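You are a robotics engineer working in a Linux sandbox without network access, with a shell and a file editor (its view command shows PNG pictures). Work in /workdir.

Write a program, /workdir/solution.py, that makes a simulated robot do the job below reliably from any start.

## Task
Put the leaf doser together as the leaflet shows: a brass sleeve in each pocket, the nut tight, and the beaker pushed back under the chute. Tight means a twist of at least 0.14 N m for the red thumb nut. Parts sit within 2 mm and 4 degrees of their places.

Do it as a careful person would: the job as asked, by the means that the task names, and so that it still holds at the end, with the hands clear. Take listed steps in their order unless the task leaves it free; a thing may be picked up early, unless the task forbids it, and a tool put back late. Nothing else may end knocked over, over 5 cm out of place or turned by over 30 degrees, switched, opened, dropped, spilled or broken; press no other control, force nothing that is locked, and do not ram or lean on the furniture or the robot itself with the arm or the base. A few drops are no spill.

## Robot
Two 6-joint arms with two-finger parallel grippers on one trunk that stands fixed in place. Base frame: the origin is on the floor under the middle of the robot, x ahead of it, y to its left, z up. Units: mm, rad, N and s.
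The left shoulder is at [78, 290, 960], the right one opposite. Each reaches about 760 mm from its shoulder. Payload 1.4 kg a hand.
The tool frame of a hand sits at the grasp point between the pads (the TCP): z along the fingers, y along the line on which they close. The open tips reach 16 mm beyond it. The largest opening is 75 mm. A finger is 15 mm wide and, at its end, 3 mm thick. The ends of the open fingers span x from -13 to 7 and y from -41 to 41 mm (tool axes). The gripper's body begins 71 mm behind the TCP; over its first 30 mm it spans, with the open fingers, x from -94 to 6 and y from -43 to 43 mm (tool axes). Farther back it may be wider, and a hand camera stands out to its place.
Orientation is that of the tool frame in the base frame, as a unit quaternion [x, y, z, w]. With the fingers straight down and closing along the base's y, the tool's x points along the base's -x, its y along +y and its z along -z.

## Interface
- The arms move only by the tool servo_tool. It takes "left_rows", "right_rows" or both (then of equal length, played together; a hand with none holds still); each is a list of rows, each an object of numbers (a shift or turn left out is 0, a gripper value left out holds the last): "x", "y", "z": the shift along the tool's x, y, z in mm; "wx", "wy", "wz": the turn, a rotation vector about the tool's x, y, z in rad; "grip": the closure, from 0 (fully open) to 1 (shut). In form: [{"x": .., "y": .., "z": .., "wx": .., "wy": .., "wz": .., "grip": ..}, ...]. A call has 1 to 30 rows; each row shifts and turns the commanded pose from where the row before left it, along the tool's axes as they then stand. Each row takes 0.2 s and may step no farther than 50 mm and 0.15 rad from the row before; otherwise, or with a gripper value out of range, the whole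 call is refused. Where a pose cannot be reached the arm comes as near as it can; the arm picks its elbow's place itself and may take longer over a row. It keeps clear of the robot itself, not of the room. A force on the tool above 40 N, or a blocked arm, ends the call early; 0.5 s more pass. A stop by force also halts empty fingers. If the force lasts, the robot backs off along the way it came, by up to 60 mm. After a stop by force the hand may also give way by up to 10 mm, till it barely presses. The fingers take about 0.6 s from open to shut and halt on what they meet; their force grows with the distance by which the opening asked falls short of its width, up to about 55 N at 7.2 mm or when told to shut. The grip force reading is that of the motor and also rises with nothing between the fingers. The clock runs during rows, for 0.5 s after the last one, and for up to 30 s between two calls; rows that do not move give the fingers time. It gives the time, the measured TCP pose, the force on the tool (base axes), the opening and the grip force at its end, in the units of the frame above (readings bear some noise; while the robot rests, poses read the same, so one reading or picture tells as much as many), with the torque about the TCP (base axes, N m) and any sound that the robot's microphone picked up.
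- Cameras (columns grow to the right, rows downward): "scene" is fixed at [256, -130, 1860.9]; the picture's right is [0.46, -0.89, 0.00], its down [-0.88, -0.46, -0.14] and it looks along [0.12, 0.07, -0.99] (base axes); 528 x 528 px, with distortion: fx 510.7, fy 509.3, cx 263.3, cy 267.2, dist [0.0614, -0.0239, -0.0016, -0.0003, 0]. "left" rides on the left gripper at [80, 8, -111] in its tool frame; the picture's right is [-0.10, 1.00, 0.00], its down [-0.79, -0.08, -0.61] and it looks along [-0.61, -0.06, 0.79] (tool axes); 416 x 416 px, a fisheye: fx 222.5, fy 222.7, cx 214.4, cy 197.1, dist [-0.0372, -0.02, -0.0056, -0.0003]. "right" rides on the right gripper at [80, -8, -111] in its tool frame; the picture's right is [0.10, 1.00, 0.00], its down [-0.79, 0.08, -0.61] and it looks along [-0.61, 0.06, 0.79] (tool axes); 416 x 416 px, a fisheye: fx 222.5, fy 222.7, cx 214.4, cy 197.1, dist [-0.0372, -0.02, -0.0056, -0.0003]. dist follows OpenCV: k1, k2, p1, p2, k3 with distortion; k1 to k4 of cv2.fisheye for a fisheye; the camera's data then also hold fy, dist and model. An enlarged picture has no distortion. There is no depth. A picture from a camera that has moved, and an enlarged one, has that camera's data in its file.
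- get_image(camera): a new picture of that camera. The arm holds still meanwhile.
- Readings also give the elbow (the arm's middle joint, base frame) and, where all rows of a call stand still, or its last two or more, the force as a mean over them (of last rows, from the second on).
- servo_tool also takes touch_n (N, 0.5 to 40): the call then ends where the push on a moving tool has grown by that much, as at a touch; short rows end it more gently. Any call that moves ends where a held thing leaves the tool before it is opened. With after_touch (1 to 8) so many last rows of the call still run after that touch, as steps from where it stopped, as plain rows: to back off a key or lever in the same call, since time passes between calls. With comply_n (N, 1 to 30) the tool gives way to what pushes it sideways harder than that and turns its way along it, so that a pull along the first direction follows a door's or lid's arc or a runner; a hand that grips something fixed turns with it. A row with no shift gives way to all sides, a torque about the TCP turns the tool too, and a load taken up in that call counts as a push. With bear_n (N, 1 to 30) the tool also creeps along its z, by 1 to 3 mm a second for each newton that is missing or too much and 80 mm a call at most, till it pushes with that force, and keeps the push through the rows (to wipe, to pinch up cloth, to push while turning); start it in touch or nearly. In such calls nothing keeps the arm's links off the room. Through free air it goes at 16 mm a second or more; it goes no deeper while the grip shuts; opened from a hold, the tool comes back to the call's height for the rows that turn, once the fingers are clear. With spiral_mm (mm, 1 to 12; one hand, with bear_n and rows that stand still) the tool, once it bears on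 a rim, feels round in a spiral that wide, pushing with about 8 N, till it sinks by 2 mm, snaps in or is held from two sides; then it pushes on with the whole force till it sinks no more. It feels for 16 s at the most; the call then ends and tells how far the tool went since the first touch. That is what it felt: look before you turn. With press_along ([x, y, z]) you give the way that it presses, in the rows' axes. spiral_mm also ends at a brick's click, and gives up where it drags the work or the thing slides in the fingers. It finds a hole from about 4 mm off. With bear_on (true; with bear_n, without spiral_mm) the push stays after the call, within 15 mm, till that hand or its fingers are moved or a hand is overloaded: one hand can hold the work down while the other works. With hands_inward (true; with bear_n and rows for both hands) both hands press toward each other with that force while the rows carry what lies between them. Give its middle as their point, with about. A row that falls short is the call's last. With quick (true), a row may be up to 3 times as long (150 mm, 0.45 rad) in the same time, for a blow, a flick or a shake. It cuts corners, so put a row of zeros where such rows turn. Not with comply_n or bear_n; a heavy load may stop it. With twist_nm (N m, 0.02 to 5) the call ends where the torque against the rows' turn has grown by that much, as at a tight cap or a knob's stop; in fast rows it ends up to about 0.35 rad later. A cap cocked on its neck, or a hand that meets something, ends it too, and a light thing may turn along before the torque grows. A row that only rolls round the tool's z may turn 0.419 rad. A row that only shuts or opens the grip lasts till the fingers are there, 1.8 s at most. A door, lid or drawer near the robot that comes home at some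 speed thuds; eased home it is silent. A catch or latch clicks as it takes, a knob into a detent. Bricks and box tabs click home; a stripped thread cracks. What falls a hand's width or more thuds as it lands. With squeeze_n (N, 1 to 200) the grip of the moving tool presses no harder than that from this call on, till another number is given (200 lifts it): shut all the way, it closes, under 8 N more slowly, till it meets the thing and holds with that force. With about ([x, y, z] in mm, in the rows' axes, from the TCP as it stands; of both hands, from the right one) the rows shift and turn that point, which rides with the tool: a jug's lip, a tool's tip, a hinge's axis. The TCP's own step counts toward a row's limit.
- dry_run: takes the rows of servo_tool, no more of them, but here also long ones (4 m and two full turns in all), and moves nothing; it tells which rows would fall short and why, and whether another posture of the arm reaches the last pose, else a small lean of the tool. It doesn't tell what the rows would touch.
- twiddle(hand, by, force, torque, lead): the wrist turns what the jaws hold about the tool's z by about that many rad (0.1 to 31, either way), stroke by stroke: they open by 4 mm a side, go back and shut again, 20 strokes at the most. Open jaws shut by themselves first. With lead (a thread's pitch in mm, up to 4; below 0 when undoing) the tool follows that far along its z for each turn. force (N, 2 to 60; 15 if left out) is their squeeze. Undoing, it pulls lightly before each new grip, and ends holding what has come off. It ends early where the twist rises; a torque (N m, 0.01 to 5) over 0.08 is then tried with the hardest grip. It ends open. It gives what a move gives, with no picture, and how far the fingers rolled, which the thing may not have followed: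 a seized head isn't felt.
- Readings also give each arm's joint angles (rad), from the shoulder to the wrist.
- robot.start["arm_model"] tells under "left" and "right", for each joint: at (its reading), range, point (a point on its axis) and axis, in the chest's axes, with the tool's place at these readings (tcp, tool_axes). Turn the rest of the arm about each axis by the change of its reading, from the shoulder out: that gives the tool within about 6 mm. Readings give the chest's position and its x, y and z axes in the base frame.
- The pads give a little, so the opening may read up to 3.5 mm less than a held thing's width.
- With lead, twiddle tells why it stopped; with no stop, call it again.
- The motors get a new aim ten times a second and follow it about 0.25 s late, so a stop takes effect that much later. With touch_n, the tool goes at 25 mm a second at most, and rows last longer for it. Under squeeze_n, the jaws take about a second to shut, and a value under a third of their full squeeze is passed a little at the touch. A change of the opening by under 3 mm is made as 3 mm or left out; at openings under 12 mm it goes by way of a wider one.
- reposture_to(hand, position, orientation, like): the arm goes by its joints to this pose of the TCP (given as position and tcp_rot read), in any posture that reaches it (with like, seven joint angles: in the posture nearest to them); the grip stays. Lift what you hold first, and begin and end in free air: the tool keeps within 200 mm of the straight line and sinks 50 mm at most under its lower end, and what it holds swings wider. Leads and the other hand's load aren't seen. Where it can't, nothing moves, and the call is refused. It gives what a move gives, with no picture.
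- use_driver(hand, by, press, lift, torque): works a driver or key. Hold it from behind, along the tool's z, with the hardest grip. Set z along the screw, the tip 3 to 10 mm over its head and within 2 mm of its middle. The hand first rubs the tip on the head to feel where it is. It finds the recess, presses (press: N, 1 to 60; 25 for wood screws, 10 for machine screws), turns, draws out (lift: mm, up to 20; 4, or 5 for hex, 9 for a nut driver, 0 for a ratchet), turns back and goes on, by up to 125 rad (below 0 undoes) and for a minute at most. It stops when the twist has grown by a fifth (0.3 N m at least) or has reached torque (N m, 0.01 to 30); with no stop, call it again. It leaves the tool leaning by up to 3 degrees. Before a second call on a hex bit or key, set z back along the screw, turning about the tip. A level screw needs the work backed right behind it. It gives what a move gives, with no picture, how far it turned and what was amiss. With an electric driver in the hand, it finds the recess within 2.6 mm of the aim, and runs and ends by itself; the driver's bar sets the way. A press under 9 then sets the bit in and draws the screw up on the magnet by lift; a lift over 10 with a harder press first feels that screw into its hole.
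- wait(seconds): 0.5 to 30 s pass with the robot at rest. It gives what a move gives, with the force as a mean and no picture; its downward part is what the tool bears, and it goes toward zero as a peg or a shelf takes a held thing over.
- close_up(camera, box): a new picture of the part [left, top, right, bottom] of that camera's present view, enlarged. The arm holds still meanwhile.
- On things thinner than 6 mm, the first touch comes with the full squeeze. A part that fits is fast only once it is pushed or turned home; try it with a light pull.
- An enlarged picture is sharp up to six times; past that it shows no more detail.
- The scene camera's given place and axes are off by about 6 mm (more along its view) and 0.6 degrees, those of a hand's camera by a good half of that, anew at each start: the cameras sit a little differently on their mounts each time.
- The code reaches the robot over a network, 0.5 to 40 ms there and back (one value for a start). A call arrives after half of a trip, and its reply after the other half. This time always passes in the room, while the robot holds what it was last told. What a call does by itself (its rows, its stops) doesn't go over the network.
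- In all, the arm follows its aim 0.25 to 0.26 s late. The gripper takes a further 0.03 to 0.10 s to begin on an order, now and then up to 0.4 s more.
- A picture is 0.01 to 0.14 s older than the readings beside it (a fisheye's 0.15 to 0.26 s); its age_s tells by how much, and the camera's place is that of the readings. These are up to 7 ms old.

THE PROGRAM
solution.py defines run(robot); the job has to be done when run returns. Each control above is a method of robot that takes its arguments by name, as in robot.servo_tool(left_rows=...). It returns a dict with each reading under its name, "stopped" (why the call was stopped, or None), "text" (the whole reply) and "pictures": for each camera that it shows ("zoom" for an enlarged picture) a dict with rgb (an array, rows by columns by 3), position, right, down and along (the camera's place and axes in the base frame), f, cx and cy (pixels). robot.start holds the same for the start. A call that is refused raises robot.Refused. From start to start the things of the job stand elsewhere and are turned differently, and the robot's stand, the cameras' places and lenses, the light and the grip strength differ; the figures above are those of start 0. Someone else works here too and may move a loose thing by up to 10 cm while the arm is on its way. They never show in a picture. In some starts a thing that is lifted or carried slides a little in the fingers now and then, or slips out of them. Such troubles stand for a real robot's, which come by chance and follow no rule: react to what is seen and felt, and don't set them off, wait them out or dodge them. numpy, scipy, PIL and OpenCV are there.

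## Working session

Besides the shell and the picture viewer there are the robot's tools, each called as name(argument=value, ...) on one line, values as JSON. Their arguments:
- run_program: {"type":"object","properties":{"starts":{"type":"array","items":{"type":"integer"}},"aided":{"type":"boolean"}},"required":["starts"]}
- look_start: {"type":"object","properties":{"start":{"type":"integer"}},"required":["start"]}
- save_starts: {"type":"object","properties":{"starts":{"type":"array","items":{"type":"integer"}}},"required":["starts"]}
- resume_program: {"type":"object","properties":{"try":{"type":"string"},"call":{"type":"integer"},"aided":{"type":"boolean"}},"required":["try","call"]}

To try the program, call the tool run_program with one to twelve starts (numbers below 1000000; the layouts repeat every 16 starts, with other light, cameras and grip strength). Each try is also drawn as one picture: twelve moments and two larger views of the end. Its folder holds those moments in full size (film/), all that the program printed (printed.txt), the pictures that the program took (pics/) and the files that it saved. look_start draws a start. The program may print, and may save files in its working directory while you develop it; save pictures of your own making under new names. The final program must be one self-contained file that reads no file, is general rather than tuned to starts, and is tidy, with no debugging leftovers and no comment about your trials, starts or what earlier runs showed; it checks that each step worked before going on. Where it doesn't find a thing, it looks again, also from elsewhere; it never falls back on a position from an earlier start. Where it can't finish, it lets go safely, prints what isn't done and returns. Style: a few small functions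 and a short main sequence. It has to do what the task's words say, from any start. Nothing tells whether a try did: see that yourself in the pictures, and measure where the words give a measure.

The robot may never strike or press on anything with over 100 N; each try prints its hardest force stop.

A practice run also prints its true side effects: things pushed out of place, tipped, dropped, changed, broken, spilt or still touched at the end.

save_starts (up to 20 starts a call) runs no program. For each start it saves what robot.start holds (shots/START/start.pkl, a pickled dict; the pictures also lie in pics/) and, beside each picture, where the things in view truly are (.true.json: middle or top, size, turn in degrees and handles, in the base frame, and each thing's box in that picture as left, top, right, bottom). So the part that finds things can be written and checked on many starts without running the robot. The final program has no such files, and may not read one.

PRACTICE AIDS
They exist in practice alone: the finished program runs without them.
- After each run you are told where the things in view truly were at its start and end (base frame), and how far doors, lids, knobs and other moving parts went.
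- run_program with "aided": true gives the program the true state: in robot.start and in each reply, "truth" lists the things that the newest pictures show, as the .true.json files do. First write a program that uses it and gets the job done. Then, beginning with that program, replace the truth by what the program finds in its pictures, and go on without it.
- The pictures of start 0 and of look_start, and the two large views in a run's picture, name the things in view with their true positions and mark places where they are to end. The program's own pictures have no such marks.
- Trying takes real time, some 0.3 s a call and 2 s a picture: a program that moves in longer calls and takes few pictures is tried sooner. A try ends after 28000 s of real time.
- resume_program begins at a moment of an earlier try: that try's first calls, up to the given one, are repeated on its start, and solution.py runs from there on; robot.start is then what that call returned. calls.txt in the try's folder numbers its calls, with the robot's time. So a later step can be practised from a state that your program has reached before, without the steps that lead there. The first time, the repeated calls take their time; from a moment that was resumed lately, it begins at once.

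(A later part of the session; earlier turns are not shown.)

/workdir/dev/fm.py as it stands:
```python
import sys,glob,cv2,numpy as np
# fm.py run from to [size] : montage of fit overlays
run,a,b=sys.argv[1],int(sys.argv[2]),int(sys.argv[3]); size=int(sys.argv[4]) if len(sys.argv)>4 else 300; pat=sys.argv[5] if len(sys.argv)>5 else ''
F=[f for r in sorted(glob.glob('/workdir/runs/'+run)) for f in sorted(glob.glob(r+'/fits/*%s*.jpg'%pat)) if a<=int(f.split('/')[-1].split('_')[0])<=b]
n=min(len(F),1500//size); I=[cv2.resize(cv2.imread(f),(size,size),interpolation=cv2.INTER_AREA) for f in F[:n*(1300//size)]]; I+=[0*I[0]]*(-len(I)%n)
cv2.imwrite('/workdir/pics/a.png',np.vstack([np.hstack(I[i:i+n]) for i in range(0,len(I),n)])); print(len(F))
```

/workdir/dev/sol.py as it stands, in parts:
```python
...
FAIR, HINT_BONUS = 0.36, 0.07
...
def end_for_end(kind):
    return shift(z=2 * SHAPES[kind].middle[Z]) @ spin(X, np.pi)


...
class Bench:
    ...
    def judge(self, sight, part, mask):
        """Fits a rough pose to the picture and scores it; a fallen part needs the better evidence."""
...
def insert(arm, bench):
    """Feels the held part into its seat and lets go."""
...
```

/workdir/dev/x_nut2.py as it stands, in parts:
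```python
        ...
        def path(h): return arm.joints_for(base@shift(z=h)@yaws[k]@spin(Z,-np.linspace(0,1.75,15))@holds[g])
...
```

run_program(starts=[170,186,160,161,162,163,164,165,166,167])

```text
start 170: the program ran to its end; ended at 1696 s after 584 calls; force stops 0; side effects: none; picture: runs/041_start170/film.png
truly, at the start (base frame, mm): copper chute middle [500.0, 113.0, 759.0], turned 172.0 degrees; dosing wheel middle [691.0, 175.0, 761.0], turned -51.0 degrees; brass dosing sleeve middle [511.0, 174.0, 755.0], turned 148.0 degrees; brass dosing sleeve middle [542.0, 224.0, 755.0], turned -7.0 degrees; brass dosing sleeve middle [618.0, 346.0, 745.0], turned 142.0 degrees; brass dosing sleeve middle [525.0, 356.0, 745.0], turned 64.0 degrees; brass dosing sleeve middle [549.0, 275.0, 755.0], turned -94.0 degrees; wheel cover middle [647.0, -232.0, 754.0], turned -98.0 degrees; steel hopper middle [665.0, -350.0, 797.0], turned -90.0 degrees; hopper lid middle [511.0, -403.0, 754.0], turned 68.0 degrees; catch beaker middle [521.0, -260.0, 761.0], turned -90.0 degrees; red thumb nut middle [764.0, -361.0, 745.0], turned -82.0 degrees
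truly, at the end (base frame, mm): copper chute middle [578.0, -59.0, 832.0], turned 152.0 degrees; dosing wheel middle [618.0, -60.0, 873.0], turned -19.0 degrees; brass dosing sleeve middle [587.0, -36.0, 867.0], turned 131.0 degrees; brass dosing sleeve middle [630.0, -97.0, 867.0], turned 130.0 degrees; brass dosing sleeve middle [585.0, -82.0, 867.0], turned 19.0 degrees; wheel cover middle [631.0, -59.0, 896.0], turned -90.0 degrees; steel hopper middle [658.0, -60.0, 952.0], turned -33.0 degrees; hopper lid middle [657.0, -60.0, 1017.0], turned 127.0 degrees; catch beaker middle [579.0, -60.0, 775.0], turned -70.0 degrees; red thumb nut middle [618.0, -60.0, 911.0], turned -127.0 degrees
the nut lies the other way round
the nut lies the other way round
DONE

start 186: the program ran to its end; ended at 1625 s after 594 calls; force stops 0; side effects: none; picture: runs/041_start186/film.png
truly, at the start (base frame, mm): copper chute middle [500.0, 113.0, 759.0], turned 172.0 degrees; dosing wheel middle [691.0, 175.0, 761.0], turned -51.0 degrees; brass dosing sleeve middle [511.0, 174.0, 755.0], turned 148.0 degrees; brass dosing sleeve middle [542.0, 224.0, 755.0], turned -7.0 degrees; brass dosing sleeve middle [618.0, 346.0, 745.0], turned 142.0 degrees; brass dosing sleeve middle [525.0, 356.0, 745.0], turned 64.0 degrees; brass dosing sleeve middle [549.0, 275.0, 755.0], turned -94.0 degrees; wheel cover middle [647.0, -231.0, 754.0], turned -98.0 degrees; steel hopper middle [665.0, -350.0, 797.0], turned -90.0 degrees; hopper lid middle [511.0, -403.0, 754.0], turned 68.0 degrees; catch beaker middle [521.0, -260.0, 761.0], turned -90.0 degrees; red thumb nut middle [764.0, -360.0, 745.0], turned -82.0 degrees; doser stand middle [605.0, -60.0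, 824.0], turned -90.0 degrees
truly, at the end (base frame, mm): copper chute middle [578.0, -59.0, 832.0], turned 162.0 degrees; dosing wheel middle [618.0, -60.0, 873.0], turned -18.0 degrees; brass dosing sleeve middle [586.0, -36.0, 867.0], turned 101.0 degrees; brass dosing sleeve middle [631.0, -22.0, 867.0], turned -54.0 degrees; brass dosing sleeve middle [586.0, -84.0, 867.0], turned 19.0 degrees; wheel cover middle [631.0, -59.0, 896.0], turned -90.0 degrees; steel hopper middle [659.0, -59.0, 952.0], turned -44.0 degrees; hopper lid middle [659.0, -60.0, 1017.0], turned 58.0 degrees; catch beaker middle [579.0, -60.0, 775.0], turned -75.0 degrees; red thumb nut middle [618.0, -60.0, 911.0], turned -84.0 degrees
DONE

start 160: the program ran to its end; ended at 1408 s after 548 calls; force stops 0; side effects: none; picture: runs/041_start160/film.png
truly, at the start (base frame, mm): copper chute middle [358.0, 109.0, 759.0], turned 41.0 degrees; dosing wheel middle [484.0, 178.0, 761.0], turned -101.0 degrees; brass dosing sleeve middle [378.0, 206.0, 755.0], turned -168.0 degrees; brass dosing sleeve middle [419.0, 281.0, 755.0], turned 20.0 degrees; brass dosing sleeve middle [553.0, 381.0, 745.0], turned -97.0 degrees; brass dosing sleeve middle [455.0, 366.0, 745.0], turned -5.0 degrees; brass dosing sleeve middle [603.0, 239.0, 749.0], turned 157.0 degrees; wheel cover middle [497.0, -182.0, 754.0], turned -98.0 degrees; steel hopper middle [530.0, -333.0, 797.0], turned -66.0 degrees; hopper lid middle [400.0, -335.0, 754.0], turned -176.0 degrees; catch beaker middle [371.0, -210.0, 761.0], turned -90.0 degrees; red thumb nut middle [375.0, -135.0, 756.0], turned -90.0 degrees; doser stand middle [455.0, -10.0, 824.0], turned -90.0 degrees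; doser board middle [465.0, -10.0, 745.0], turned -90.0 degrees
truly, at the end (base frame, mm): copper chute middle [428.0, -9.0, 832.0], turned 90.0 degrees; dosing wheel middle [468.0, -9.0, 873.0], turned -89.0 degrees; brass dosing sleeve middle [435.0, 14.0, 867.0], turned -142.0 degrees; brass dosing sleeve middle [480.0, 28.0, 867.0], turned -1.0 degrees; brass dosing sleeve middle [481.0, -48.0, 867.0], turned 172.0 degrees; brass dosing sleeve middle [436.0, -34.0, 867.0], turned -119.0 degrees; wheel cover middle [480.0, -9.0, 896.0], turned -91.0 degrees; steel hopper middle [507.0, -10.0, 952.0], turned -27.0 degrees; hopper lid middle [507.0, -9.0, 1017.0], turned 175.0 degrees; catch beaker middle [429.0, -10.0, 775.0], turned -127.0 degrees; red thumb nut middle [467.0, -9.0, 911.0], turned -129.0 degrees
the sleeve is not where it was
DONE

start 161: the program ran to its end; ended at 1480 s after 528 calls; force stops 0; side effects: none; picture: runs/041_start161/film.png
truly, at the start (base frame, mm): copper chute middle [390.0, 175.0, 759.0], turned -90.0 degrees; dosing wheel middle [526.0, 259.0, 761.0], turned 164.0 degrees; brass dosing sleeve middle [311.0, 253.0, 744.0], turned -95.0 degrees; brass dosing sleeve middle [442.0, 446.0, 745.0], turned 89.0 degrees; brass dosing sleeve middle [569.0, 419.0, 745.0], turned -108.0 degrees; brass dosing sleeve middle [445.0, 382.0, 755.0], turned -27.0 degrees; brass dosing sleeve middle [504.0, 433.0, 745.0], turned 152.0 degrees; wheel cover middle [497.0, -132.0, 754.0], turned -98.0 degrees; steel hopper middle [478.0, -370.0, 765.0], turned 109.0 degrees; hopper lid middle [382.0, -326.0, 753.0], turned 100.0 degrees; catch beaker middle [330.0, -176.0, 757.0], turned 128.0 degrees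; red thumb nut middle [375.0, -85.0, 756.0], turned -90.0 degrees; doser stand middle [455.0, 40.0, 824.0], turned -90.0 degrees; doser board middle [465.0, 40.0, 745.0], turned -90.0 degrees
truly, at the end (base frame, mm): copper chute middle [429.0, 39.0, 832.0], turned -40.0 degrees; dosing wheel middle [469.0, 40.0, 873.0], turned 128.0 degrees; brass dosing sleeve middle [509.0, 40.0, 867.0], turned -121.0 degrees; brass dosing sleeve middle [436.0, 62.0, 867.0], turned 34.0 degrees; brass dosing sleeve middle [482.0, 1.0, 867.0], turned 169.0 degrees; brass dosing sleeve middle [480.0, 77.0, 867.0], turned -103.0 degrees; brass dosing sleeve middle [437.0, 15.0, 867.0], turned 96.0 degrees; wheel cover middle [481.0, 40.0, 896.0], turned -91.0 degrees; steel hopper middle [508.0, 40.0, 952.0], turned 179.0 degrees; hopper lid middle [508.0, 41.0, 1017.0], turned -172.0 degrees; catch beaker middle [429.0, 39.0, 775.0], turned 51.0 degrees; red thumb nut middle [468.0, 39.0, 912.0], turned 31.0 degrees
the sleeve is not where it was
the hopper is not where it was
DONE

start 162: the program ran to its end; ended at 1273 s after 483 calls; force stops 0; side effects: none; picture: runs/041_start162/film.png
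truly, at the start (base frame, mm): copper chute middle [390.0, 225.0, 759.0], turned -90.0 degrees; dosing wheel middle [499.0, 262.0, 761.0], turned -73.0 degrees; brass dosing sleeve middle [377.0, 310.0, 755.0], turned 40.0 degrees; brass dosing sleeve middle [396.0, 396.0, 755.0], turned 35.0 degrees; brass dosing sleeve middle [603.0, 397.0, 745.0], turned 81.0 degrees; brass dosing sleeve middle [510.0, 474.0, 745.0], turned -165.0 degrees; brass dosing sleeve middle [434.0, 484.0, 744.0], turned 178.0 degrees; wheel cover middle [540.0, -109.0, 754.0], turned -114.0 degrees; steel hopper middle [533.0, -324.0, 762.0], turned 9.0 degrees; hopper lid middle [336.0, -261.0, 752.0], turned -132.0 degrees; catch beaker middle [334.0, -92.0, 758.0], turned 52.0 degrees; red thumb nut middle [408.0, -120.0, 756.0], turned -53.0 degrees; doser stand middle [455.0, 90.0, 824.0], turned -90.0 degrees; doser board middle [465.0, 90.0, 745.0], turned -90.0 degrees
truly, at the end (base frame, mm): copper chute middle [427.0, 89.0, 832.0], turned -59.0 degrees; dosing wheel middle [468.0, 90.0, 873.0], turned -90.0 degrees; brass dosing sleeve middle [436.0, 113.0, 867.0], turned -47.0 degrees; brass dosing sleeve middle [480.0, 129.0, 867.0], turned -63.0 degrees; brass dosing sleeve middle [508.0, 90.0, 867.0], turned 61.0 degrees; brass dosing sleeve middle [436.0, 66.0, 867.0], turned 112.0 degrees; brass dosing sleeve middle [481.0, 52.0, 867.0], turned 124.0 degrees; wheel cover middle [480.0, 90.0, 896.0], turned -91.0 degrees; steel hopper middle [507.0, 89.0, 952.0], turned 124.0 degrees; hopper lid middle [506.0, 88.0, 1017.0], turned -113.0 degrees; catch beaker middle [428.0, 89.0, 775.0], turned -38.0 degrees; red thumb nut middle [467.0, 90.0, 911.0], turned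 -34.0 degrees
the hopper is not in the fingers
DONE

start 163: the program ran to its end; ended at 1348 s after 496 calls; force stops 0; side effects: none; picture: runs/041_start163/film.png
truly, at the start (base frame, mm): copper chute middle [452.0, 105.0, 759.0], turned 38.0 degrees; dosing wheel middle [692.0, 158.0, 760.0], turned 177.0 degrees; brass dosing sleeve middle [480.0, 190.0, 755.0], turned -90.0 degrees; brass dosing sleeve middle [576.0, 241.0, 755.0], turned 114.0 degrees; brass dosing sleeve middle [476.0, 366.0, 745.0], turned 134.0 degrees; brass dosing sleeve middle [648.0, 366.0, 745.0], turned 178.0 degrees; brass dosing sleeve middle [578.0, 321.0, 755.0], turned 13.0 degrees; wheel cover middle [650.0, -201.0, 754.0], turned -130.0 degrees; steel hopper middle [595.0, -369.0, 797.0], turned 60.0 degrees; hopper lid middle [458.0, -332.0, 754.0], turned 26.0 degrees; catch beaker middle [471.0, -210.0, 761.0], turned -90.0 degrees; red thumb nut middle [512.0, -153.0, 756.0], turned 18.0 degrees; doser stand middle [555.0, -10.0, 824.0], turned -90.0 degrees; doser board middle [565.0, -10.0, 745.0], turned -90.0 degrees
truly, at the end (base frame, mm): copper chute middle [528.0, -10.0, 832.0], turned 58.0 degrees; dosing wheel middle [568.0, -9.0, 873.0], turned 126.0 degrees; brass dosing sleeve middle [536.0, 14.0, 867.0], turned -96.0 degrees; brass dosing sleeve middle [581.0, 29.0, 867.0], turned 77.0 degrees; brass dosing sleeve middle [535.0, -33.0, 867.0], turned 71.0 degrees; wheel cover middle [580.0, -9.0, 896.0], turned -91.0 degrees; steel hopper middle [607.0, -9.0, 952.0], turned 103.0 degrees; hopper lid middle [607.0, -9.0, 1017.0], turned 17.0 degrees; catch beaker middle [529.0, -10.0, 775.0], turned -104.0 degrees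; red thumb nut middle [568.0, -10.0, 911.0], turned -5.0 degrees
the sleeve is not where it was
the sleeve cannot be gripped as planned
DONE

start 164: the program ran to its end; ended at 1323 s after 494 calls; force stops 0; side effects: none; picture: runs/041_start164/film.png
truly, at the start (base frame, mm): copper chute middle [410.0, 254.0, 759.0], turned -33.0 degrees; dosing wheel middle [550.0, 240.0, 761.0], turned -90.0 degrees; brass dosing sleeve middle [356.0, 310.0, 744.0], turned -81.0 degrees; brass dosing sleeve middle [555.0, 426.0, 745.0], turned -146.0 degrees; brass dosing sleeve middle [628.0, 333.0, 755.0], turned -137.0 degrees; brass dosing sleeve middle [668.0, 410.0, 744.0], turned 118.0 degrees; brass dosing sleeve middle [426.0, 385.0, 755.0], turned 114.0 degrees; wheel cover middle [547.0, -132.0, 754.0], turned -98.0 degrees; steel hopper middle [574.0, -291.0, 797.0], turned -149.0 degrees; hopper lid middle [399.0, -328.0, 753.0], turned -28.0 degrees; catch beaker middle [404.0, -190.0, 761.0], turned -118.0 degrees; red thumb nut middle [416.0, -102.0, 756.0], turned 97.0 degrees; doser stand middle [505.0, 40.0, 824.0], turned -90.0 degrees; doser board middle [515.0, 40.0, 745.0], turned -90.0 degrees
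truly, at the end (base frame, mm): copper chute middle [477.0, 40.0, 832.0], turned -27.0 degrees; dosing wheel middle [517.0, 41.0, 873.0], turned -90.0 degrees; brass dosing sleeve middle [557.0, 40.0, 867.0], turned -165.0 degrees; brass dosing sleeve middle [485.0, 16.0, 867.0], turned 169.0 degrees; brass dosing sleeve middle [530.0, 78.0, 867.0], turned 177.0 degrees; brass dosing sleeve middle [485.0, 64.0, 867.0], turned 60.0 degrees; wheel cover middle [530.0, 40.0, 896.0], turned -90.0 degrees; steel hopper middle [557.0, 41.0, 952.0], turned -118.0 degrees; hopper lid middle [557.0, 41.0, 1017.0], turned 64.0 degrees; catch beaker middle [478.0, 40.0, 775.0], turned -168.0 degrees; red thumb nut middle [517.0, 40.0, 911.0], turned 129.0 degrees
the sleeve is not in the fingers
DONE

start 165: the program ran to its end; ended at 1366 s after 512 calls; force stops 0; side effects: none; picture: runs/041_start165/film.png
truly, at the start (base frame, mm): copper chute middle [490.0, 75.0, 759.0], turned -90.0 degrees; dosing wheel middle [600.0, 140.0, 761.0], turned -90.0 degrees; brass dosing sleeve middle [412.0, 76.0, 744.0], turned -93.0 degrees; brass dosing sleeve middle [461.0, 206.0, 755.0], turned 67.0 degrees; brass dosing sleeve middle [512.0, 248.0, 755.0], turned 111.0 degrees; brass dosing sleeve middle [571.0, 321.0, 745.0], turned 37.0 degrees; brass dosing sleeve middle [721.0, 270.0, 744.0], turned -84.0 degrees; wheel cover middle [597.0, -231.0, 754.0], turned -98.0 degrees; steel hopper middle [633.0, -399.0, 797.0], turned -5.0 degrees; hopper lid middle [478.0, -424.0, 753.0], turned 120.0 degrees; catch beaker middle [434.0, -286.0, 758.0], turned 27.0 degrees; red thumb nut middle [475.0, -185.0, 756.0], turned -90.0 degrees
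truly, at the end (base frame, mm): copper chute middle [527.0, -59.0, 832.0], turned -79.0 degrees; dosing wheel middle [568.0, -59.0, 873.0], turned -164.0 degrees; brass dosing sleeve middle [579.0, -98.0, 867.0], turned -72.0 degrees; brass dosing sleeve middle [536.0, -35.0, 867.0], turned 55.0 degrees; brass dosing sleeve middle [534.0, -82.0, 867.0], turned 9.0 degrees; brass dosing sleeve middle [608.0, -61.0, 867.0], turned 112.0 degrees; wheel cover middle [580.0, -58.0, 896.0], turned -91.0 degrees; steel hopper middle [607.0, -58.0, 952.0], turned 39.0 degrees; hopper lid middle [606.0, -59.0, 1017.0], turned 168.0 degrees; catch beaker middle [528.0, -60.0, 775.0], turned 109.0 degrees; red thumb nut middle [567.0, -60.0, 911.0], turned -72.0 degrees
the sleeve is not where it was
DONE

start 166: the program ran to its end; ended at 1682 s after 574 calls; force stops 0; side effects: none; picture: runs/041_start166/film.png
truly, at the start (base frame, mm): copper chute middle [440.0, 175.0, 759.0], turned -90.0 degrees; dosing wheel middle [625.0, 200.0, 761.0], turned -170.0 degrees; brass dosing sleeve middle [515.0, 204.0, 755.0], turned -55.0 degrees; brass dosing sleeve middle [481.0, 295.0, 755.0], turned 135.0 degrees; brass dosing sleeve middle [548.0, 434.0, 745.0], turned -71.0 degrees; brass dosing sleeve middle [436.0, 460.0, 745.0], turned 6.0 degrees; brass dosing sleeve middle [603.0, 346.0, 755.0], turned 3.0 degrees; wheel cover middle [547.0, -132.0, 754.0], turned -98.0 degrees; steel hopper middle [572.0, -286.0, 797.0], turned 70.0 degrees; hopper lid middle [431.0, -315.0, 754.0], turned 62.0 degrees; catch beaker middle [383.0, -156.0, 758.0], turned 143.0 degrees; red thumb nut middle [355.0, -77.0, 745.0], turned 87.0 degrees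; doser stand middle [504.0, 40.0, 824.0], turned -90.0 degrees; doser board middle [515.0, 40.0, 745.0], turned -90.0 degrees
truly, at the end (base frame, mm): copper chute middle [477.0, 39.0, 832.0], turned -69.0 degrees; dosing wheel middle [518.0, 40.0, 873.0], turned -161.0 degrees; brass dosing sleeve middle [486.0, 17.0, 867.0], turned -57.0 degrees; brass dosing sleeve middle [558.0, 40.0, 867.0], turned -120.0 degrees; brass dosing sleeve middle [485.0, 64.0, 867.0], turned -80.0 degrees; wheel cover middle [530.0, 41.0, 896.0], turned -91.0 degrees; steel hopper middle [558.0, 40.0, 952.0], turned 100.0 degrees; hopper lid middle [557.0, 40.0, 1017.0], turned 73.0 degrees; catch beaker middle [478.0, 40.0, 775.0], turned 74.0 degrees; red thumb nut middle [517.0, 40.0, 911.0], turned -166.0 degrees
the hopper is not where it was
the hopper is not where it was
the hopper is not where it was
the hopper is not where it was
DONE

start 167: the program ran to its end; ended at 1354 s after 499 calls; force stops 0; side effects: none; picture: runs/041_start167/film.png
truly, at the start (base frame, mm): copper chute middle [350.0, 49.0, 744.0], turned 82.0 degrees; dosing wheel middle [550.0, 140.0, 761.0], turned -90.0 degrees; brass dosing sleeve middle [355.0, 161.0, 745.0], turned 86.0 degrees; brass dosing sleeve middle [431.0, 339.0, 745.0], turned -62.0 degrees; brass dosing sleeve middle [445.0, 221.0, 755.0], turned -135.0 degrees; brass dosing sleeve middle [522.0, 277.0, 755.0], turned -38.0 degrees; brass dosing sleeve middle [629.0, 241.0, 755.0], turned 156.0 degrees; wheel cover middle [595.0, -227.0, 754.0], turned 176.0 degrees; steel hopper middle [616.0, -377.0, 797.0], turned -61.0 degrees; hopper lid middle [410.0, -380.0, 754.0], turned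 -111.0 degrees; catch beaker middle [407.0, -276.0, 761.0], turned -31.0 degrees; red thumb nut middle [351.0, -154.0, 745.0], turned 86.0 degrees; doser stand middle [505.0, -60.0, 824.0], turned -90.0 degrees; doser board middle [515.0, -60.0, 745.0], turned -90.0 degrees
truly, at the end (base frame, mm): copper chute middle [477.0, -60.0, 832.0], turned -6.0 degrees; dosing wheel middle [518.0, -60.0, 873.0], turned -91.0 degrees; brass dosing sleeve middle [558.0, -60.0, 867.0], turned 64.0 degrees; brass dosing sleeve middle [486.0, -35.0, 867.0], turned -150.0 degrees; brass dosing sleeve middle [531.0, -23.0, 867.0], turned -134.0 degrees; brass dosing sleeve middle [530.0, -98.0, 867.0], turned 113.0 degrees; wheel cover middle [530.0, -59.0, 896.0], turned -90.0 degrees; steel hopper middle [557.0, -59.0, 952.0], turned -17.0 degrees; hopper lid middle [558.0, -58.0, 1017.0], turned -111.0 degrees; catch beaker middle [478.0, -60.0, 775.0], turned -71.0 degrees; red thumb nut middle [517.0, -60.0, 911.0], turned -107.0 degrees
DONE
```

```bash
cd /workdir; for r in runs/041_*; do echo "$r $(grep WHEEL $r/log.txt | awk '{printf "%s ",$3}') | looks $(grep -c LOOK $r/log.txt) | $(grep PRINT $r/log.txt | cut -c1-60 | tr '\n' ';')"; done; grep -v ' fit \| app ' runs/041_start166/log.txt | awk '/put the hopper/{f=1} f' | cut -c1-190 | head -40
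```

```text
runs/041_start160 0.4 1.2  | looks 26 | 168 PRINT the sleeve is not where it was;548 PRINT DONE;
runs/041_start161 -0.2 1.2  | looks 26 |  93 PRINT the sleeve is not where it was;403 PRINT the hopper is not where it was;528 PRINT DONE;
runs/041_start162 0.3 0.1  | looks 24 | 401 PRINT the hopper is not in the fingers;483 PRINT DONE;
runs/041_start163 0.3 0.1  | looks 28 | 158 PRINT the sleeve is not where it was;188 PRINT the sleeve cannot be gripped as planned;496 PRINT DONE;
runs/041_start164 -0.2 -0.3  | looks 25 |  89 PRINT the sleeve is not in the fingers;494 PRINT DONE;
runs/041_start165 -0.1 -1.4  | looks 24 |  91 PRINT the sleeve is not where it was;512 PRINT DONE;
runs/041_start166 -0.1 0.8  | looks 25 | 407 PRINT the hopper is not where it was;416 PRINT the hopper is not where it was;427 PRINT the hopper is not where it was;435 PRINT the hopper is not where it was;574 PRINT DONE;
runs/041_start167 -2.4 -0.9 -0.7  | looks 26 | 499 PRINT DONE;
runs/041_start170 0.6 -0.2  | looks 25 | 304 PRINT the nut lies the other way round;309 PRINT the nut lies the other way round;584 PRINT DONE;
runs/041_start186 0.5 0.0  | looks 28 | 594 PRINT DONE;
399 ===== put the hopper in place 13 209
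403 update 4s hopper [ 366. -170.  801.] tilt 171 az 96 -> hopper [ 367. -167.  797.] tilt 162 az -9 0.35 missing []
403 plan hopper left pitch 110 gap 52 stage 1 hopper [482. 305. 772.] tilt 71 az -90 16s
407 PRINT the hopper is not where it was
412 update 7s hopper [ 367. -167.  797.] tilt 162 az -9 -> hopper [ 362. -168.  797.] tilt 161 az -4 0.37 missing []
412 plan hopper left pitch 110 gap 52 stage 1 hopper [482. 305. 772.] tilt 71 az -90 23s
416 PRINT the hopper is not where it was
422 update 6s hopper [ 362. -168.  797.] tilt 161 az -4 -> hopper [ 368. -165.  797.] tilt 171 az -37 0.37 missing []
422 plan hopper left pitch 110 gap 52 stage 1 hopper [482. 305. 772.] tilt 71 az -90 17s
427 PRINT the hopper is not where it was
433 update 7s hopper [ 368. -165.  797.] tilt 171 az -37 -> hopper [ 368. -171.  799.] tilt 152 az 75 0.39 missing []
433 plan hopper right pitch 90 gap 52 stage 0 [] 1s
435 PRINT the hopper is not where it was
448 update 15s None ->  missing []
467 update 8s hopper [ 368. -171.  799.] tilt 152 az 75 ->  missing ['hopper']
478 update 16s None ->  missing ['hopper']
496 update 11s None -> hopper [ 578. -282.  798.] tilt 0 az -26 0.43 missing []
498 update 8s hopper [ 578. -282.  798.] tilt 0 az -26 -> hopper [ 573. -280.  798.] tilt 1 az 35 0.48 missing []
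498 plan hopper right pitch 54 gap 40 stage 0 [] 1s
505 taken 3.8 [-1.5  1.7  1.8  0.6  1.4  0.4]
509 HIGH [ 0.1 -1.1 25.3]
510 SPINDLE [-0.2 -0.7  0. ]
512 LOOK [-0.4 -1.5 20.3]
514 LOOK [0.6 0.7 7.9]
518 END hopper True
518 ===== put the lid in place 14 385
520 update 1s lid [ 429. -313.  755.] tilt 3 az 136 -> lid [ 431. -312.  755.] tilt 2 az -176 0.68 missing []
520 plan lid right pitch 60 gap 40 stage 0 [] 1s
527 taken 16.5 [-0.   0.1 -1.3  0.2  0.1 -0.4]
531 HIGH [-0.9 -1.4 23.2]
533 LOOK [ 0.1 -0.3 14. ]
535 LOOK [0.6 0.7 0.1]
538 END lid True
538 ===== push the beaker back 15 393
540 update 3s beaker [ 381. -156.  758.] tilt 22 az -173 -> beaker [ 379. -151.  757.] tilt 21 az -172 0.58 missing []
540 plan beaker right pitch 50 gap 65.0 stage 0 [] 2s
547 taken 42.1 [ 1.   0.3  2.   1.1 -2.  -1.4]
551 HIGH [-0.5 -2.1 17.8]
553 LOOK [ 1.  -0.4 12.9]
555 LOOK [1.3 0.7 0.3]
```

```bash
cd /workdir; export OMP_NUM_THREADS=1; grep 'update' runs/041_start166/log.txt | head -12 | cut -c1-700; ls runs/041_start166/fits/*update.jpg | head -3
```

```text
 17 update 55s None -> wheel [623. 206. 761.] tilt 0 az -128 0.68; cover [ 547. -127.  754.] tilt 0 az 129 0.42; hopper [656. -52. 761.] tilt 72 az 137 0.39; chute [438. 180. 760.] tilt 0 az -91 0.52; sleeve [601. 351. 755.] tilt 0 az -167 0.59; sleeve [545. 439. 745.] tilt 0 az -165 0.57; sleeve [479. 300. 755.] tilt 0 az 171 0.57; sleeve [513. 209. 755.] tilt 0 az 162 0.56; sleeve [433. 465. 745.] tilt 0 az -88 0.54 missing ['lid', 'nut', 'beaker']
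 35 update 14s None -> lid [ 429. -313.  755.] tilt 3 az 136 0.57; nut [352. -77. 745.] tilt 89 az 178 0.42; beaker [ 381. -156.  758.] tilt 22 az -173 0.52; hopper [ 366. -170.  801.] tilt 171 az 96 0.37 missing []
 39 update 3s chute [438. 180. 760.] tilt 0 az -91 -> chute [437. 177. 760.] tilt 0 az 165 0.67 missing []
 60 update 9s wheel [623. 206. 761.] tilt 0 az -128 -> wheel [616. 205. 761.] tilt 1 az -8 0.60 missing []
 83 update 2s sleeve [433. 465. 745.] tilt 0 az -88 -> sleeve [429. 466. 745.] tilt 0 az -88 0.43 missing []
104 update 3s sleeve [479. 300. 755.] tilt 0 az 171 -> sleeve [474. 298. 755.] tilt 0 az -144 0.46; sleeve [541. 438. 745.] tilt 0 az 166 0.33 missing []
128 update 3s sleeve [513. 209. 755.] tilt 0 az 162 -> sleeve [510. 210. 755.] tilt 0 az 177 0.44 missing []
149 update 2s sleeve [541. 438. 745.] tilt 0 az 166 -> sleeve [540. 437. 745.] tilt 0 az -165 0.43 missing []
171 update 2s sleeve [601. 351. 755.] tilt 0 az -167 -> sleeve [600. 352. 755.] tilt 0 az 165 0.46 missing []
197 update 9s cover [ 547. -127.  754.] tilt 0 az 129 -> cover [ 546. -131.  754.] tilt 0 az 31 0.62 missing []
217 update 3s nut [352. -77. 745.] tilt 89 az 178 -> nut [353. -76. 745.] tilt 88 az 179 0.52 missing []
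403 update 4s hopper [ 366. -170.  801.] tilt 171 az 96 -> hopper [ 367. -167.  797.] tilt 162 az -9 0.35 missing []
runs/041_start166/fits/017_003_update.jpg
runs/041_start166/fits/035_010_update.jpg
runs/041_start166/fits/039_011_update.jpg
```

```bash
cd /workdir; python3 -c "
import cv2,numpy as np
I=[cv2.imread('runs/041_start166/fits/'+f) for f in ('017_003_update.jpg','035_010_update.jpg')]
I=[cv2.resize(i,(int(i.shape[1]*750/i.shape[0]),750),interpolation=cv2.INTER_AREA) for i in I]; cv2.imwrite('pics/a.png',np.hstack(I))"
```

```text
(no output)
```

View /workdir/pics/a.png

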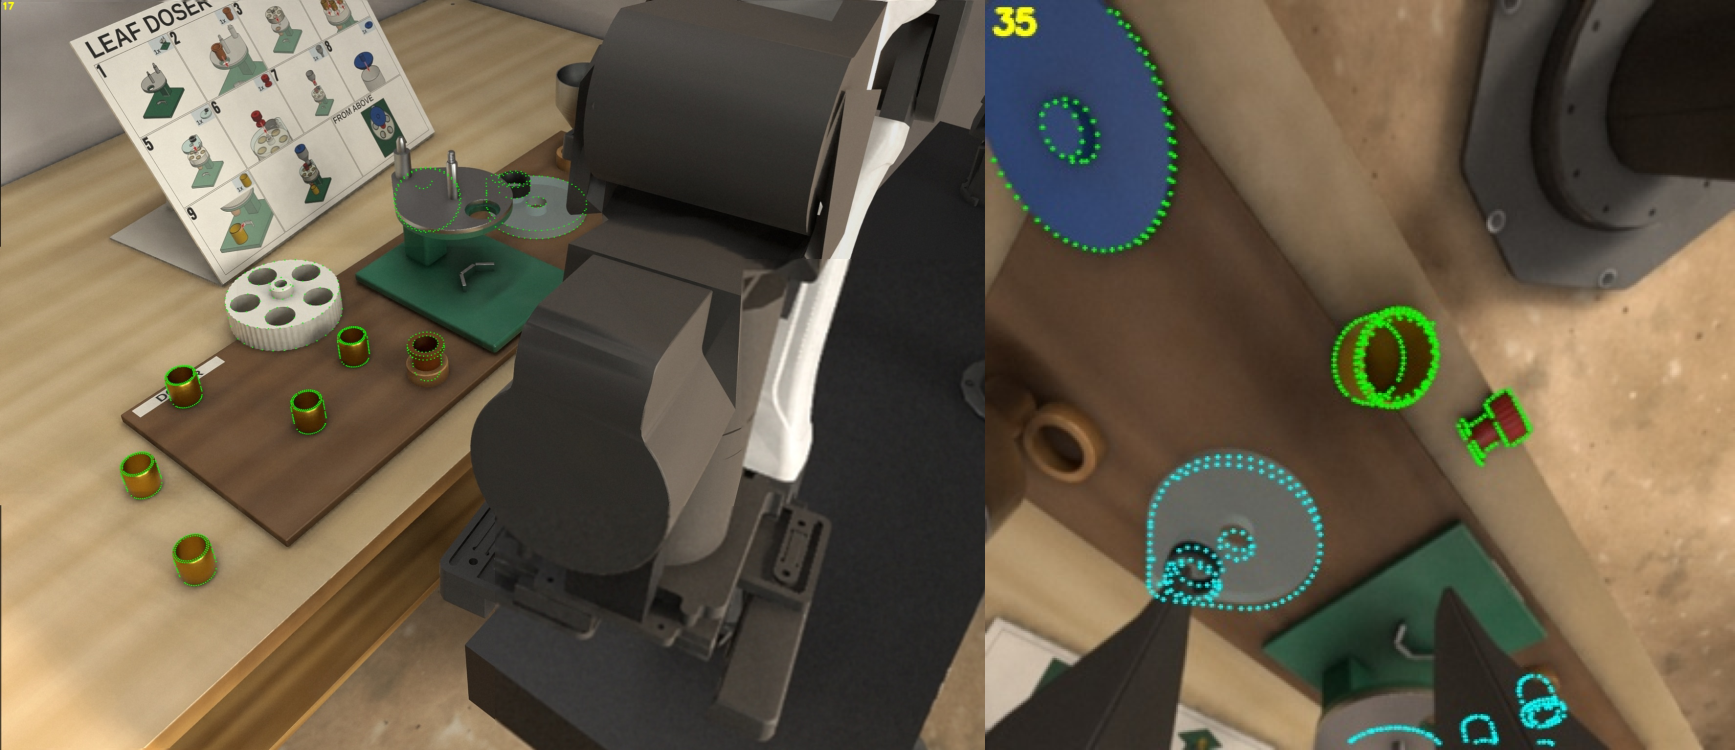

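```bash
cd /workdir; python3 - <<'E'
import sys; sys.path.insert(0,'dev'); from ed import sub
sub('d',"found += [end_for_end(kind)] * (kind != 'sleeve')","found += [end_for_end(kind)] * (kind not in ('sleeve', 'hopper'))")
sub('d',"judged = [(self.judge(sight, part, mask) + HINT_BONUS, part) for part in hints]","judged = [(self.judge(sight, part, mask), part) for part in hints]")
sub('d',"        return [part for score, part in sorted(judged, key=lambda pair: -pair[0]) if score > FAIR]",
"        judged.sort(key=lambda pair: -pair[0] - HINT_BONUS * (pair[1] in hints))\n        return [part for score, part in judged if score > FAIR]")
E
for s in 170 186; do grep -v ' app ' runs/041_start$s/log.txt | awk '/put the nut/{f=1} /tighten/{f=0} f' | cut -c1-150 | head -32; echo; done
```

```text
285 ===== put the nut in place 11 222
287 update 4s nut [ 758. -360.  745.] tilt 89 az -170 -> nut [ 759. -361.  745.] tilt 88 az -170 0.58 missing []
287 plan hopper right pitch 48 gap 40 stage 1 hopper [580. 197. 772.] tilt 71 az -105 13s
289   fit r hopper 0.48 [-1.   1.3 -1.1  0.   0.7  0.1] sd [5.2 5.1 3.3 0.5 0.6 6.9] -> [0.6 0.4 0.2 0.2 0.2 6.9]
295   fit r held hopper 0.55 [-1.2  1.9 -0.6  0.2 -0.4 -0.5] sd [9.3 3.4 2.8 1.7 4.6 1.7] -> [0.4 0.3 0.2 0.2 0.2 1.6]
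295 taken 3.5 [-0.7 -1.5  1.6 -0.3  0.4 -0.4]
300 SET
302 update 2s nut [ 759. -361.  745.] tilt 88 az -170 -> nut [ 760. -365.  746.] tilt 88 az -171 0.61 missing []
302 plan nut right pitch 36 gap 52.4 stage 1 nut [ 488. -522.  746.] tilt 0 az 0 12s
304   fit r nut 0.40 [ 1.8  0.4  7.  -0.5  0.   0. ] sd [5.9 6.4 5.5 6.6 3.7 2.9] -> [0.2 0.1 0.4 0.3 0.3 2.9]
304   fit refit 0.40 93.6
304   fit refit 0.49 96.7
304 PRINT the nut lies the other way round
307 update 2s nut [ 760. -364.  743.] tilt 91 az 8 -> nut [ 761. -365.  745.] tilt 90 az -171 0.59 missing []
307 plan nut right pitch 38 gap 52.4 stage 1 nut [ 488. -522.  746.] tilt 0 az 0 11s
309   fit r nut 0.40 [1.3 0.7 6.9 0.1 1.4 0. ] sd [3.7 5.4 4.8 6.6 3.6 2.9] -> [0.2 0.2 0.4 0.3 0.3 2.9]
309   fit refit 0.40 93.9
309   fit refit 0.48 97.3
309 PRINT the nut lies the other way round
312 update 3s nut [ 761. -364.  743.] tilt 90 az 8 -> nut [ 763. -369.  745.] tilt 89 az 9 0.49 missing []
312 plan nut right pitch 140 gap 52.0 stage 1 nut [ 488. -522.  745.] tilt 90 az 45 16s
314   fit r nut 0.49 [ 1.5  6.4 -0.6 -0.1  1.   0.2] sd [3.7 5.1 4.8 6.6 3.6 2.9] -> [0.2 0.1 0.4 0.4 0.5 2.9]
314   fit refit 0.50 -82.0
314   fit refit 0.38 -85.5
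319   fit r held nut 0.52 [ 1.3  0.1 -0.7 -1.7 -0.5  0.1] sd [2.5 0.7 2.5 1.7 4.6 1.7] -> [0.1 0.1 0.4 0.5 0.4 1.7]
319 taken 27.3 [-0.9  0.1  0.4  1.5  0.4  1.1]
324 SET
326 update 3s nut [ 488. -522.  745.] tilt 90 az 45 -> nut [ 491. -526.  745.] tilt 89 az 46 0.51 missing []
326 plan nut right pitch 80 gap 52.4 stage 0 [] 1s
328   fit r nut 0.55 [-0.7  3.   2.2  0.2  0.8  0.2] sd [3.8 6.7 5.5 6.9 3.2 3. ] -> [0.4 0.1 0.1 0.2 0.2 3. ]
328   fit refit 0.55 -45.4
328   fit refit 0.24 -51.6

272 ===== put the nut in place 11 202
274 update 0s nut [ 775. -363.  745.] tilt 89 az 8 ->  missing ['nut']
288 update 5s None -> nut [ 775. -363.  745.] tilt 89 az 8 0.60 missing []
290   fit l stand  0.51 [-1.  -3.7 -1.7 -0.1  0.1 -0.4] sd [33.3 18.9 33.4  1.8  4.6  1.5] -> [0.5 0.7 0.6 0.2 0.2 0.2]
292   fit l stand  0.56 [ 0.2  2.6  3.4 -0.1 -0.1  0.9] sd [6.4 9.3 5.2 1.1 0.7 0.9] -> [0.5 0.4 0.7 0.2 0.2 0.2]
294   fit l stand  0.62 [-1.7  0.  -3.3 -0.2  0.5  0.1] sd [2.4 3.2 4.  0.6 0.6 0.3] -> [0.6 0.3 0.7 0.2 0.2 0.2]
299   fit r stand  0.63 [ 0.  -1.6 -0.  -0.2  0.   0.1] sd [34.3 23.3 35.8  2.2  4.3  2. ] -> [0.4 0.6 0.9 0.2 0.2 0.2]
301   fit r stand  0.65 [ 1.1 -1.6  1.3  0.3 -0.1 -0.2] sd [6.4 7.8 5.5 0.9 0.8 0.6] -> [0.5 0.3 0.5 0.2 0.2 0.2]
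303   fit r stand  0.61 [ 0.7 -2.6 -0.3 -0.2 -0.  -0.2] sd [4.9 4.4 3.8 0.5 0.7 0.6] -> [0.4 0.4 0.8 0.2 0.2 0.2]
307 update 5s nut [ 775. -363.  745.] tilt 89 az 8 -> nut [ 774. -360.  745.] tilt 89 az 7 0.46 missing []
307 plan hopper right pitch 48 gap 40 stage 1 hopper [ 594. -522.  762.] tilt 71 az 75 7s
309   fit r hopper 0.53 [-0.5 -2.  -3.9 -0.8  0.6  0.4] sd [6.3 6.  4.8 0.6 0.8 6.9] -> [0.5 0.3 0.2 0.2 0.2 6.9]
316   fit r held hopper 0.61 [-3.2 -0.6 -1.   0.3 -0.3  0.8] sd [9.3 3.4 2.8 1.7 4.6 1.7] -> [0.3 0.3 0.2 0.2 0.2 1.6]
316 taken 3.4 [-0.6  1.3  1.   0.9  0.8 -0.1]
321 SET
323 update 2s nut [ 774. -360.  745.] tilt 89 az 7 -> nut [ 778. -365.  745.] tilt 90 az 8 0.61 missing []
323 plan nut right pitch 140 gap 52.0 stage 1 nut [ 504. -521.  745.] tilt 90 az -60 15s
325   fit r nut 0.54 [-0.3  3.3 -0.6 -0.2  0.8  0.1] sd [7.3 6.6 6.5 6.6 3.7 2.9] -> [0.2 0.1 0.5 0.4 0.5 2.9]
325   fit refit 0.54 -82.9
325   fit refit 0.40 -86.4
330   fit r held nut 0.55 [ 0.2  0.  -1.1 -1.1 -0.6  0.1] sd [2.5 0.7 2.6 1.7 4.6 1.7] -> [0.1 0.1 0.4 0.5 0.4 1.6]
330 taken 27.4 [-2.4  0.   1.2  0.8  0.2  0.7]
335 SET
337 update 3s nut [ 504. -521.  745.] tilt 90 az -60 -> nut [ 506. -525.  745.] tilt 89 az -60 0.54 missing []
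337 plan nut right pitch 100 gap 52.4 stage 0 [] 1s
339   fit r nut 0.56 [-0.6  0.9 -0.7 -0.4  0.5  0.1] sd [3.8 6.4 7.4 6.9 3.2 3. ] -> [0.4 0.1 0.2 0.2 0.2 3. ]
339   fit refit 0.56 25.7
339   fit refit 0.22 37.9
344   fit r held nut 0.49 [ 0.6  0.2 -1.5  0.3 -0.1 -0. ] sd [3.3 1.1 2.5 1.7 4.6 1.7] -> [0.3 0.1 0.3 0.3 0.3 1.7]
344 taken 29.3 [-1.6 -0.1  0.7  0.   0.2 -0.3]
348   fit r held nut 0.49 [ 0.6  0.2 -1.5  0.3 -0.1 -0. ] sd [3.3 1.1 2.5 1.7 4.6 1.7] -> [0.3 0.1 0.3 0.3 0.3 1.7]
348   fit r stand 0.00 [-1.1  1.3 -1.  -0.   0.2  0.2] sd [5.9 4.  4.8 0.6 1.5 0.9] -> [1.7 1.4 0.5 0.4 0.4 0.6]
```

```bash
cd /workdir; awk '$1>=344 && $1<=375' runs/041_start186/log.txt | cut -c1-150; python3 dev/fm.py 041_start186 344 366 300
```

```text
344   fit r held nut 0.49 [ 0.6  0.2 -1.5  0.3 -0.1 -0. ] sd [3.3 1.1 2.5 1.7 4.6 1.7] -> [0.3 0.1 0.3 0.3 0.3 1.7]
344 taken 29.3 [-1.6 -0.1  0.7  0.   0.2 -0.3]
346   app [-0.2 -1.  -5.5] q [-1.6  6.4  2.9  4.4 -1.5  4.5] F [-3.2, -0.1, 1.7]
348   fit r held nut 0.49 [ 0.6  0.2 -1.5  0.3 -0.1 -0. ] sd [3.3 1.1 2.5 1.7 4.6 1.7] -> [0.3 0.1 0.3 0.3 0.3 1.7]
348   fit r stand 0.00 [-1.1  1.3 -1.  -0.   0.2  0.2] sd [5.9 4.  4.8 0.6 1.5 0.9] -> [1.7 1.4 0.5 0.4 0.4 0.6]
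348 HIGH [-0.4 -1.  13.4]
349   app [ 0.7 -1.  -3.3] q [-1.6  8.4 -1.6 -5.  -3.5  6.5] F [-2.8, -1.0, 0.5]
351   fit r held nut 0.00 [-1.1  1.3 -1.  -0.   0.2  0.2] sd [5.9 4.  4.8 0.6 1.5 0.9] -> [1.7 1.4 0.5 0.4 0.4 0.6]
351   fit r stand 0.19 [-0.3  1.1 -1.   0.1  0.5 -0.2] sd [5.9 4.  4.9 0.6 1.5 0.9] -> [1.3 1.  0.5 0.3 0.5 0.6]
351 LOOK [ 0.6 -1.   8.7]
352   app [ 0.5 -1.   5.2] q [-1.6 -6.9  0.9 -8.8  0.5 -5.5] F [-2.9, 0.3, 1.5]
354   fit r held nut 0.19 [-0.3  1.1 -1.   0.1  0.5 -0.2] sd [5.9 4.  4.9 0.6 1.5 0.9] -> [1.3 1.  0.5 0.3 0.5 0.6]
354   fit r stand 0.28 [-0.5  1.4 -1.8  0.   0.3  0.1] sd [5.8 4.  5.  0.6 1.5 0.9] -> [0.8 0.9 0.4 0.3 0.4 0.6]
354 LOOK [ 0.7 -1.   2.8]
355   app [-1.1 -0.4 -2.7] q [-1.6  1.4  2.4  4.   7.5 -0.5] F [-1.6, -0.4, 1.8]
356   app [ 0.3 -0.   5.5] q [ 0.4 -6.9  0.9 -9.8 -1.5 -5.5] F [-2.5, -0.8, 0.7]
358   fit r held nut 0.28 [-0.5  1.4 -1.8  0.   0.3  0.1] sd [5.8 4.  5.  0.6 1.5 0.9] -> [0.8 0.9 0.4 0.3 0.4 0.6]
358   fit r stand 0.25 [-0.9  2.  -1.6  0.1  0.4  0.2] sd [5.9 4.1 5.2 0.6 1.5 0.9] -> [0.9 1.1 0.5 0.3 0.5 0.6]
358 LOOK [ 0.6 -0.   3. ]
359   app [-0.9  1.  -0.1] q [ 2.4 -1.6  4.4 -3.  -1.5 -4.5] F [-2.0, 0.0, 1.2]
360   app [0.6 0.8 5.4] q [ 1.9 -4.8 -2.4 -9.1 -2.9 -3.1] F [-1.6, -0.6, 1.2]
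362   fit r held nut 0.25 [-0.9  2.  -1.6  0.1  0.4  0.2] sd [5.9 4.1 5.2 0.6 1.5 0.9] -> [0.9 1.1 0.5 0.3 0.5 0.6]
362   fit r stand 0.18 [-1.2  1.7 -1.9  0.   0.4  0.3] sd [6.  4.1 5.3 0.6 1.5 0.9] -> [1.  1.2 0.6 0.4 0.4 0.6]
362 LOOK [0.9 0.2 3. ]
363   app [-0.   0.4  1.6] q [ 0.4  0.4 -1.6 -7.   0.5  2.5] F [-2.2, -0.5, 0.8]
364   app [0.8 0.1 4.8] q [ 1.  -6.6  0.2 -4.7 -4.1 -6.9] F [-2.5, -0.7, 2.4]
366   fit r held nut 0.18 [-1.2  1.7 -1.9  0.   0.4  0.3] sd [6.  4.1 5.3 0.6 1.5 0.9] -> [1.  1.2 0.6 0.4 0.4 0.6]
366   fit r stand 0.21 [-0.3  1.6 -1.9  0.   0.4  0.1] sd [6.1 4.1 5.4 0.6 1.5 0.9] -> [0.8 1.1 0.5 0.4 0.4 0.6]
366 LOOK [1.6 0.9 2.3]
369   fit r stand 0.00 [-0. -0.  0.  0.  0. -0.] sd [7.  4.4 5.4 0.6 1.5 0.9] -> [7.  4.4 5.4 0.6 1.5 0.9]
369   fit r nut 0.43 [ 0.1 -0.3 -0.8  0.   0.  -0. ] sd [4.  4.9 7.4 2.2 1.9 2. ] -> [2.8 1.1 2.  2.  1.8 1.9]
369 END nut True
369 ===== tighten the nut 12 263
371   fit r cover 0.51 [ 0.3  1.8  1.9  0.4 -0.3  0.4] sd [3.7 2.9 4.9 0.6 1.2 0.9] -> [0.5 0.4 0.2 0.2 0.2 0.5]
371   fit r nut 0.54 [ 0.1  0.3  0.3  0.   0.  -0. ] sd [0.6 0.6 2.  0.6 0.6 0.8] -> [0.4 0.5 0.2 0.5 0.5 0.8]
371 NUT 7.60
372   app [ 0.9 -1.3 -3.2] q [-3.2  7.8 -0.4 -5.7  2.4  3.1] F [0.2, 0.5, 0.7]
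375 twist -1.22 30 0.03
13
```

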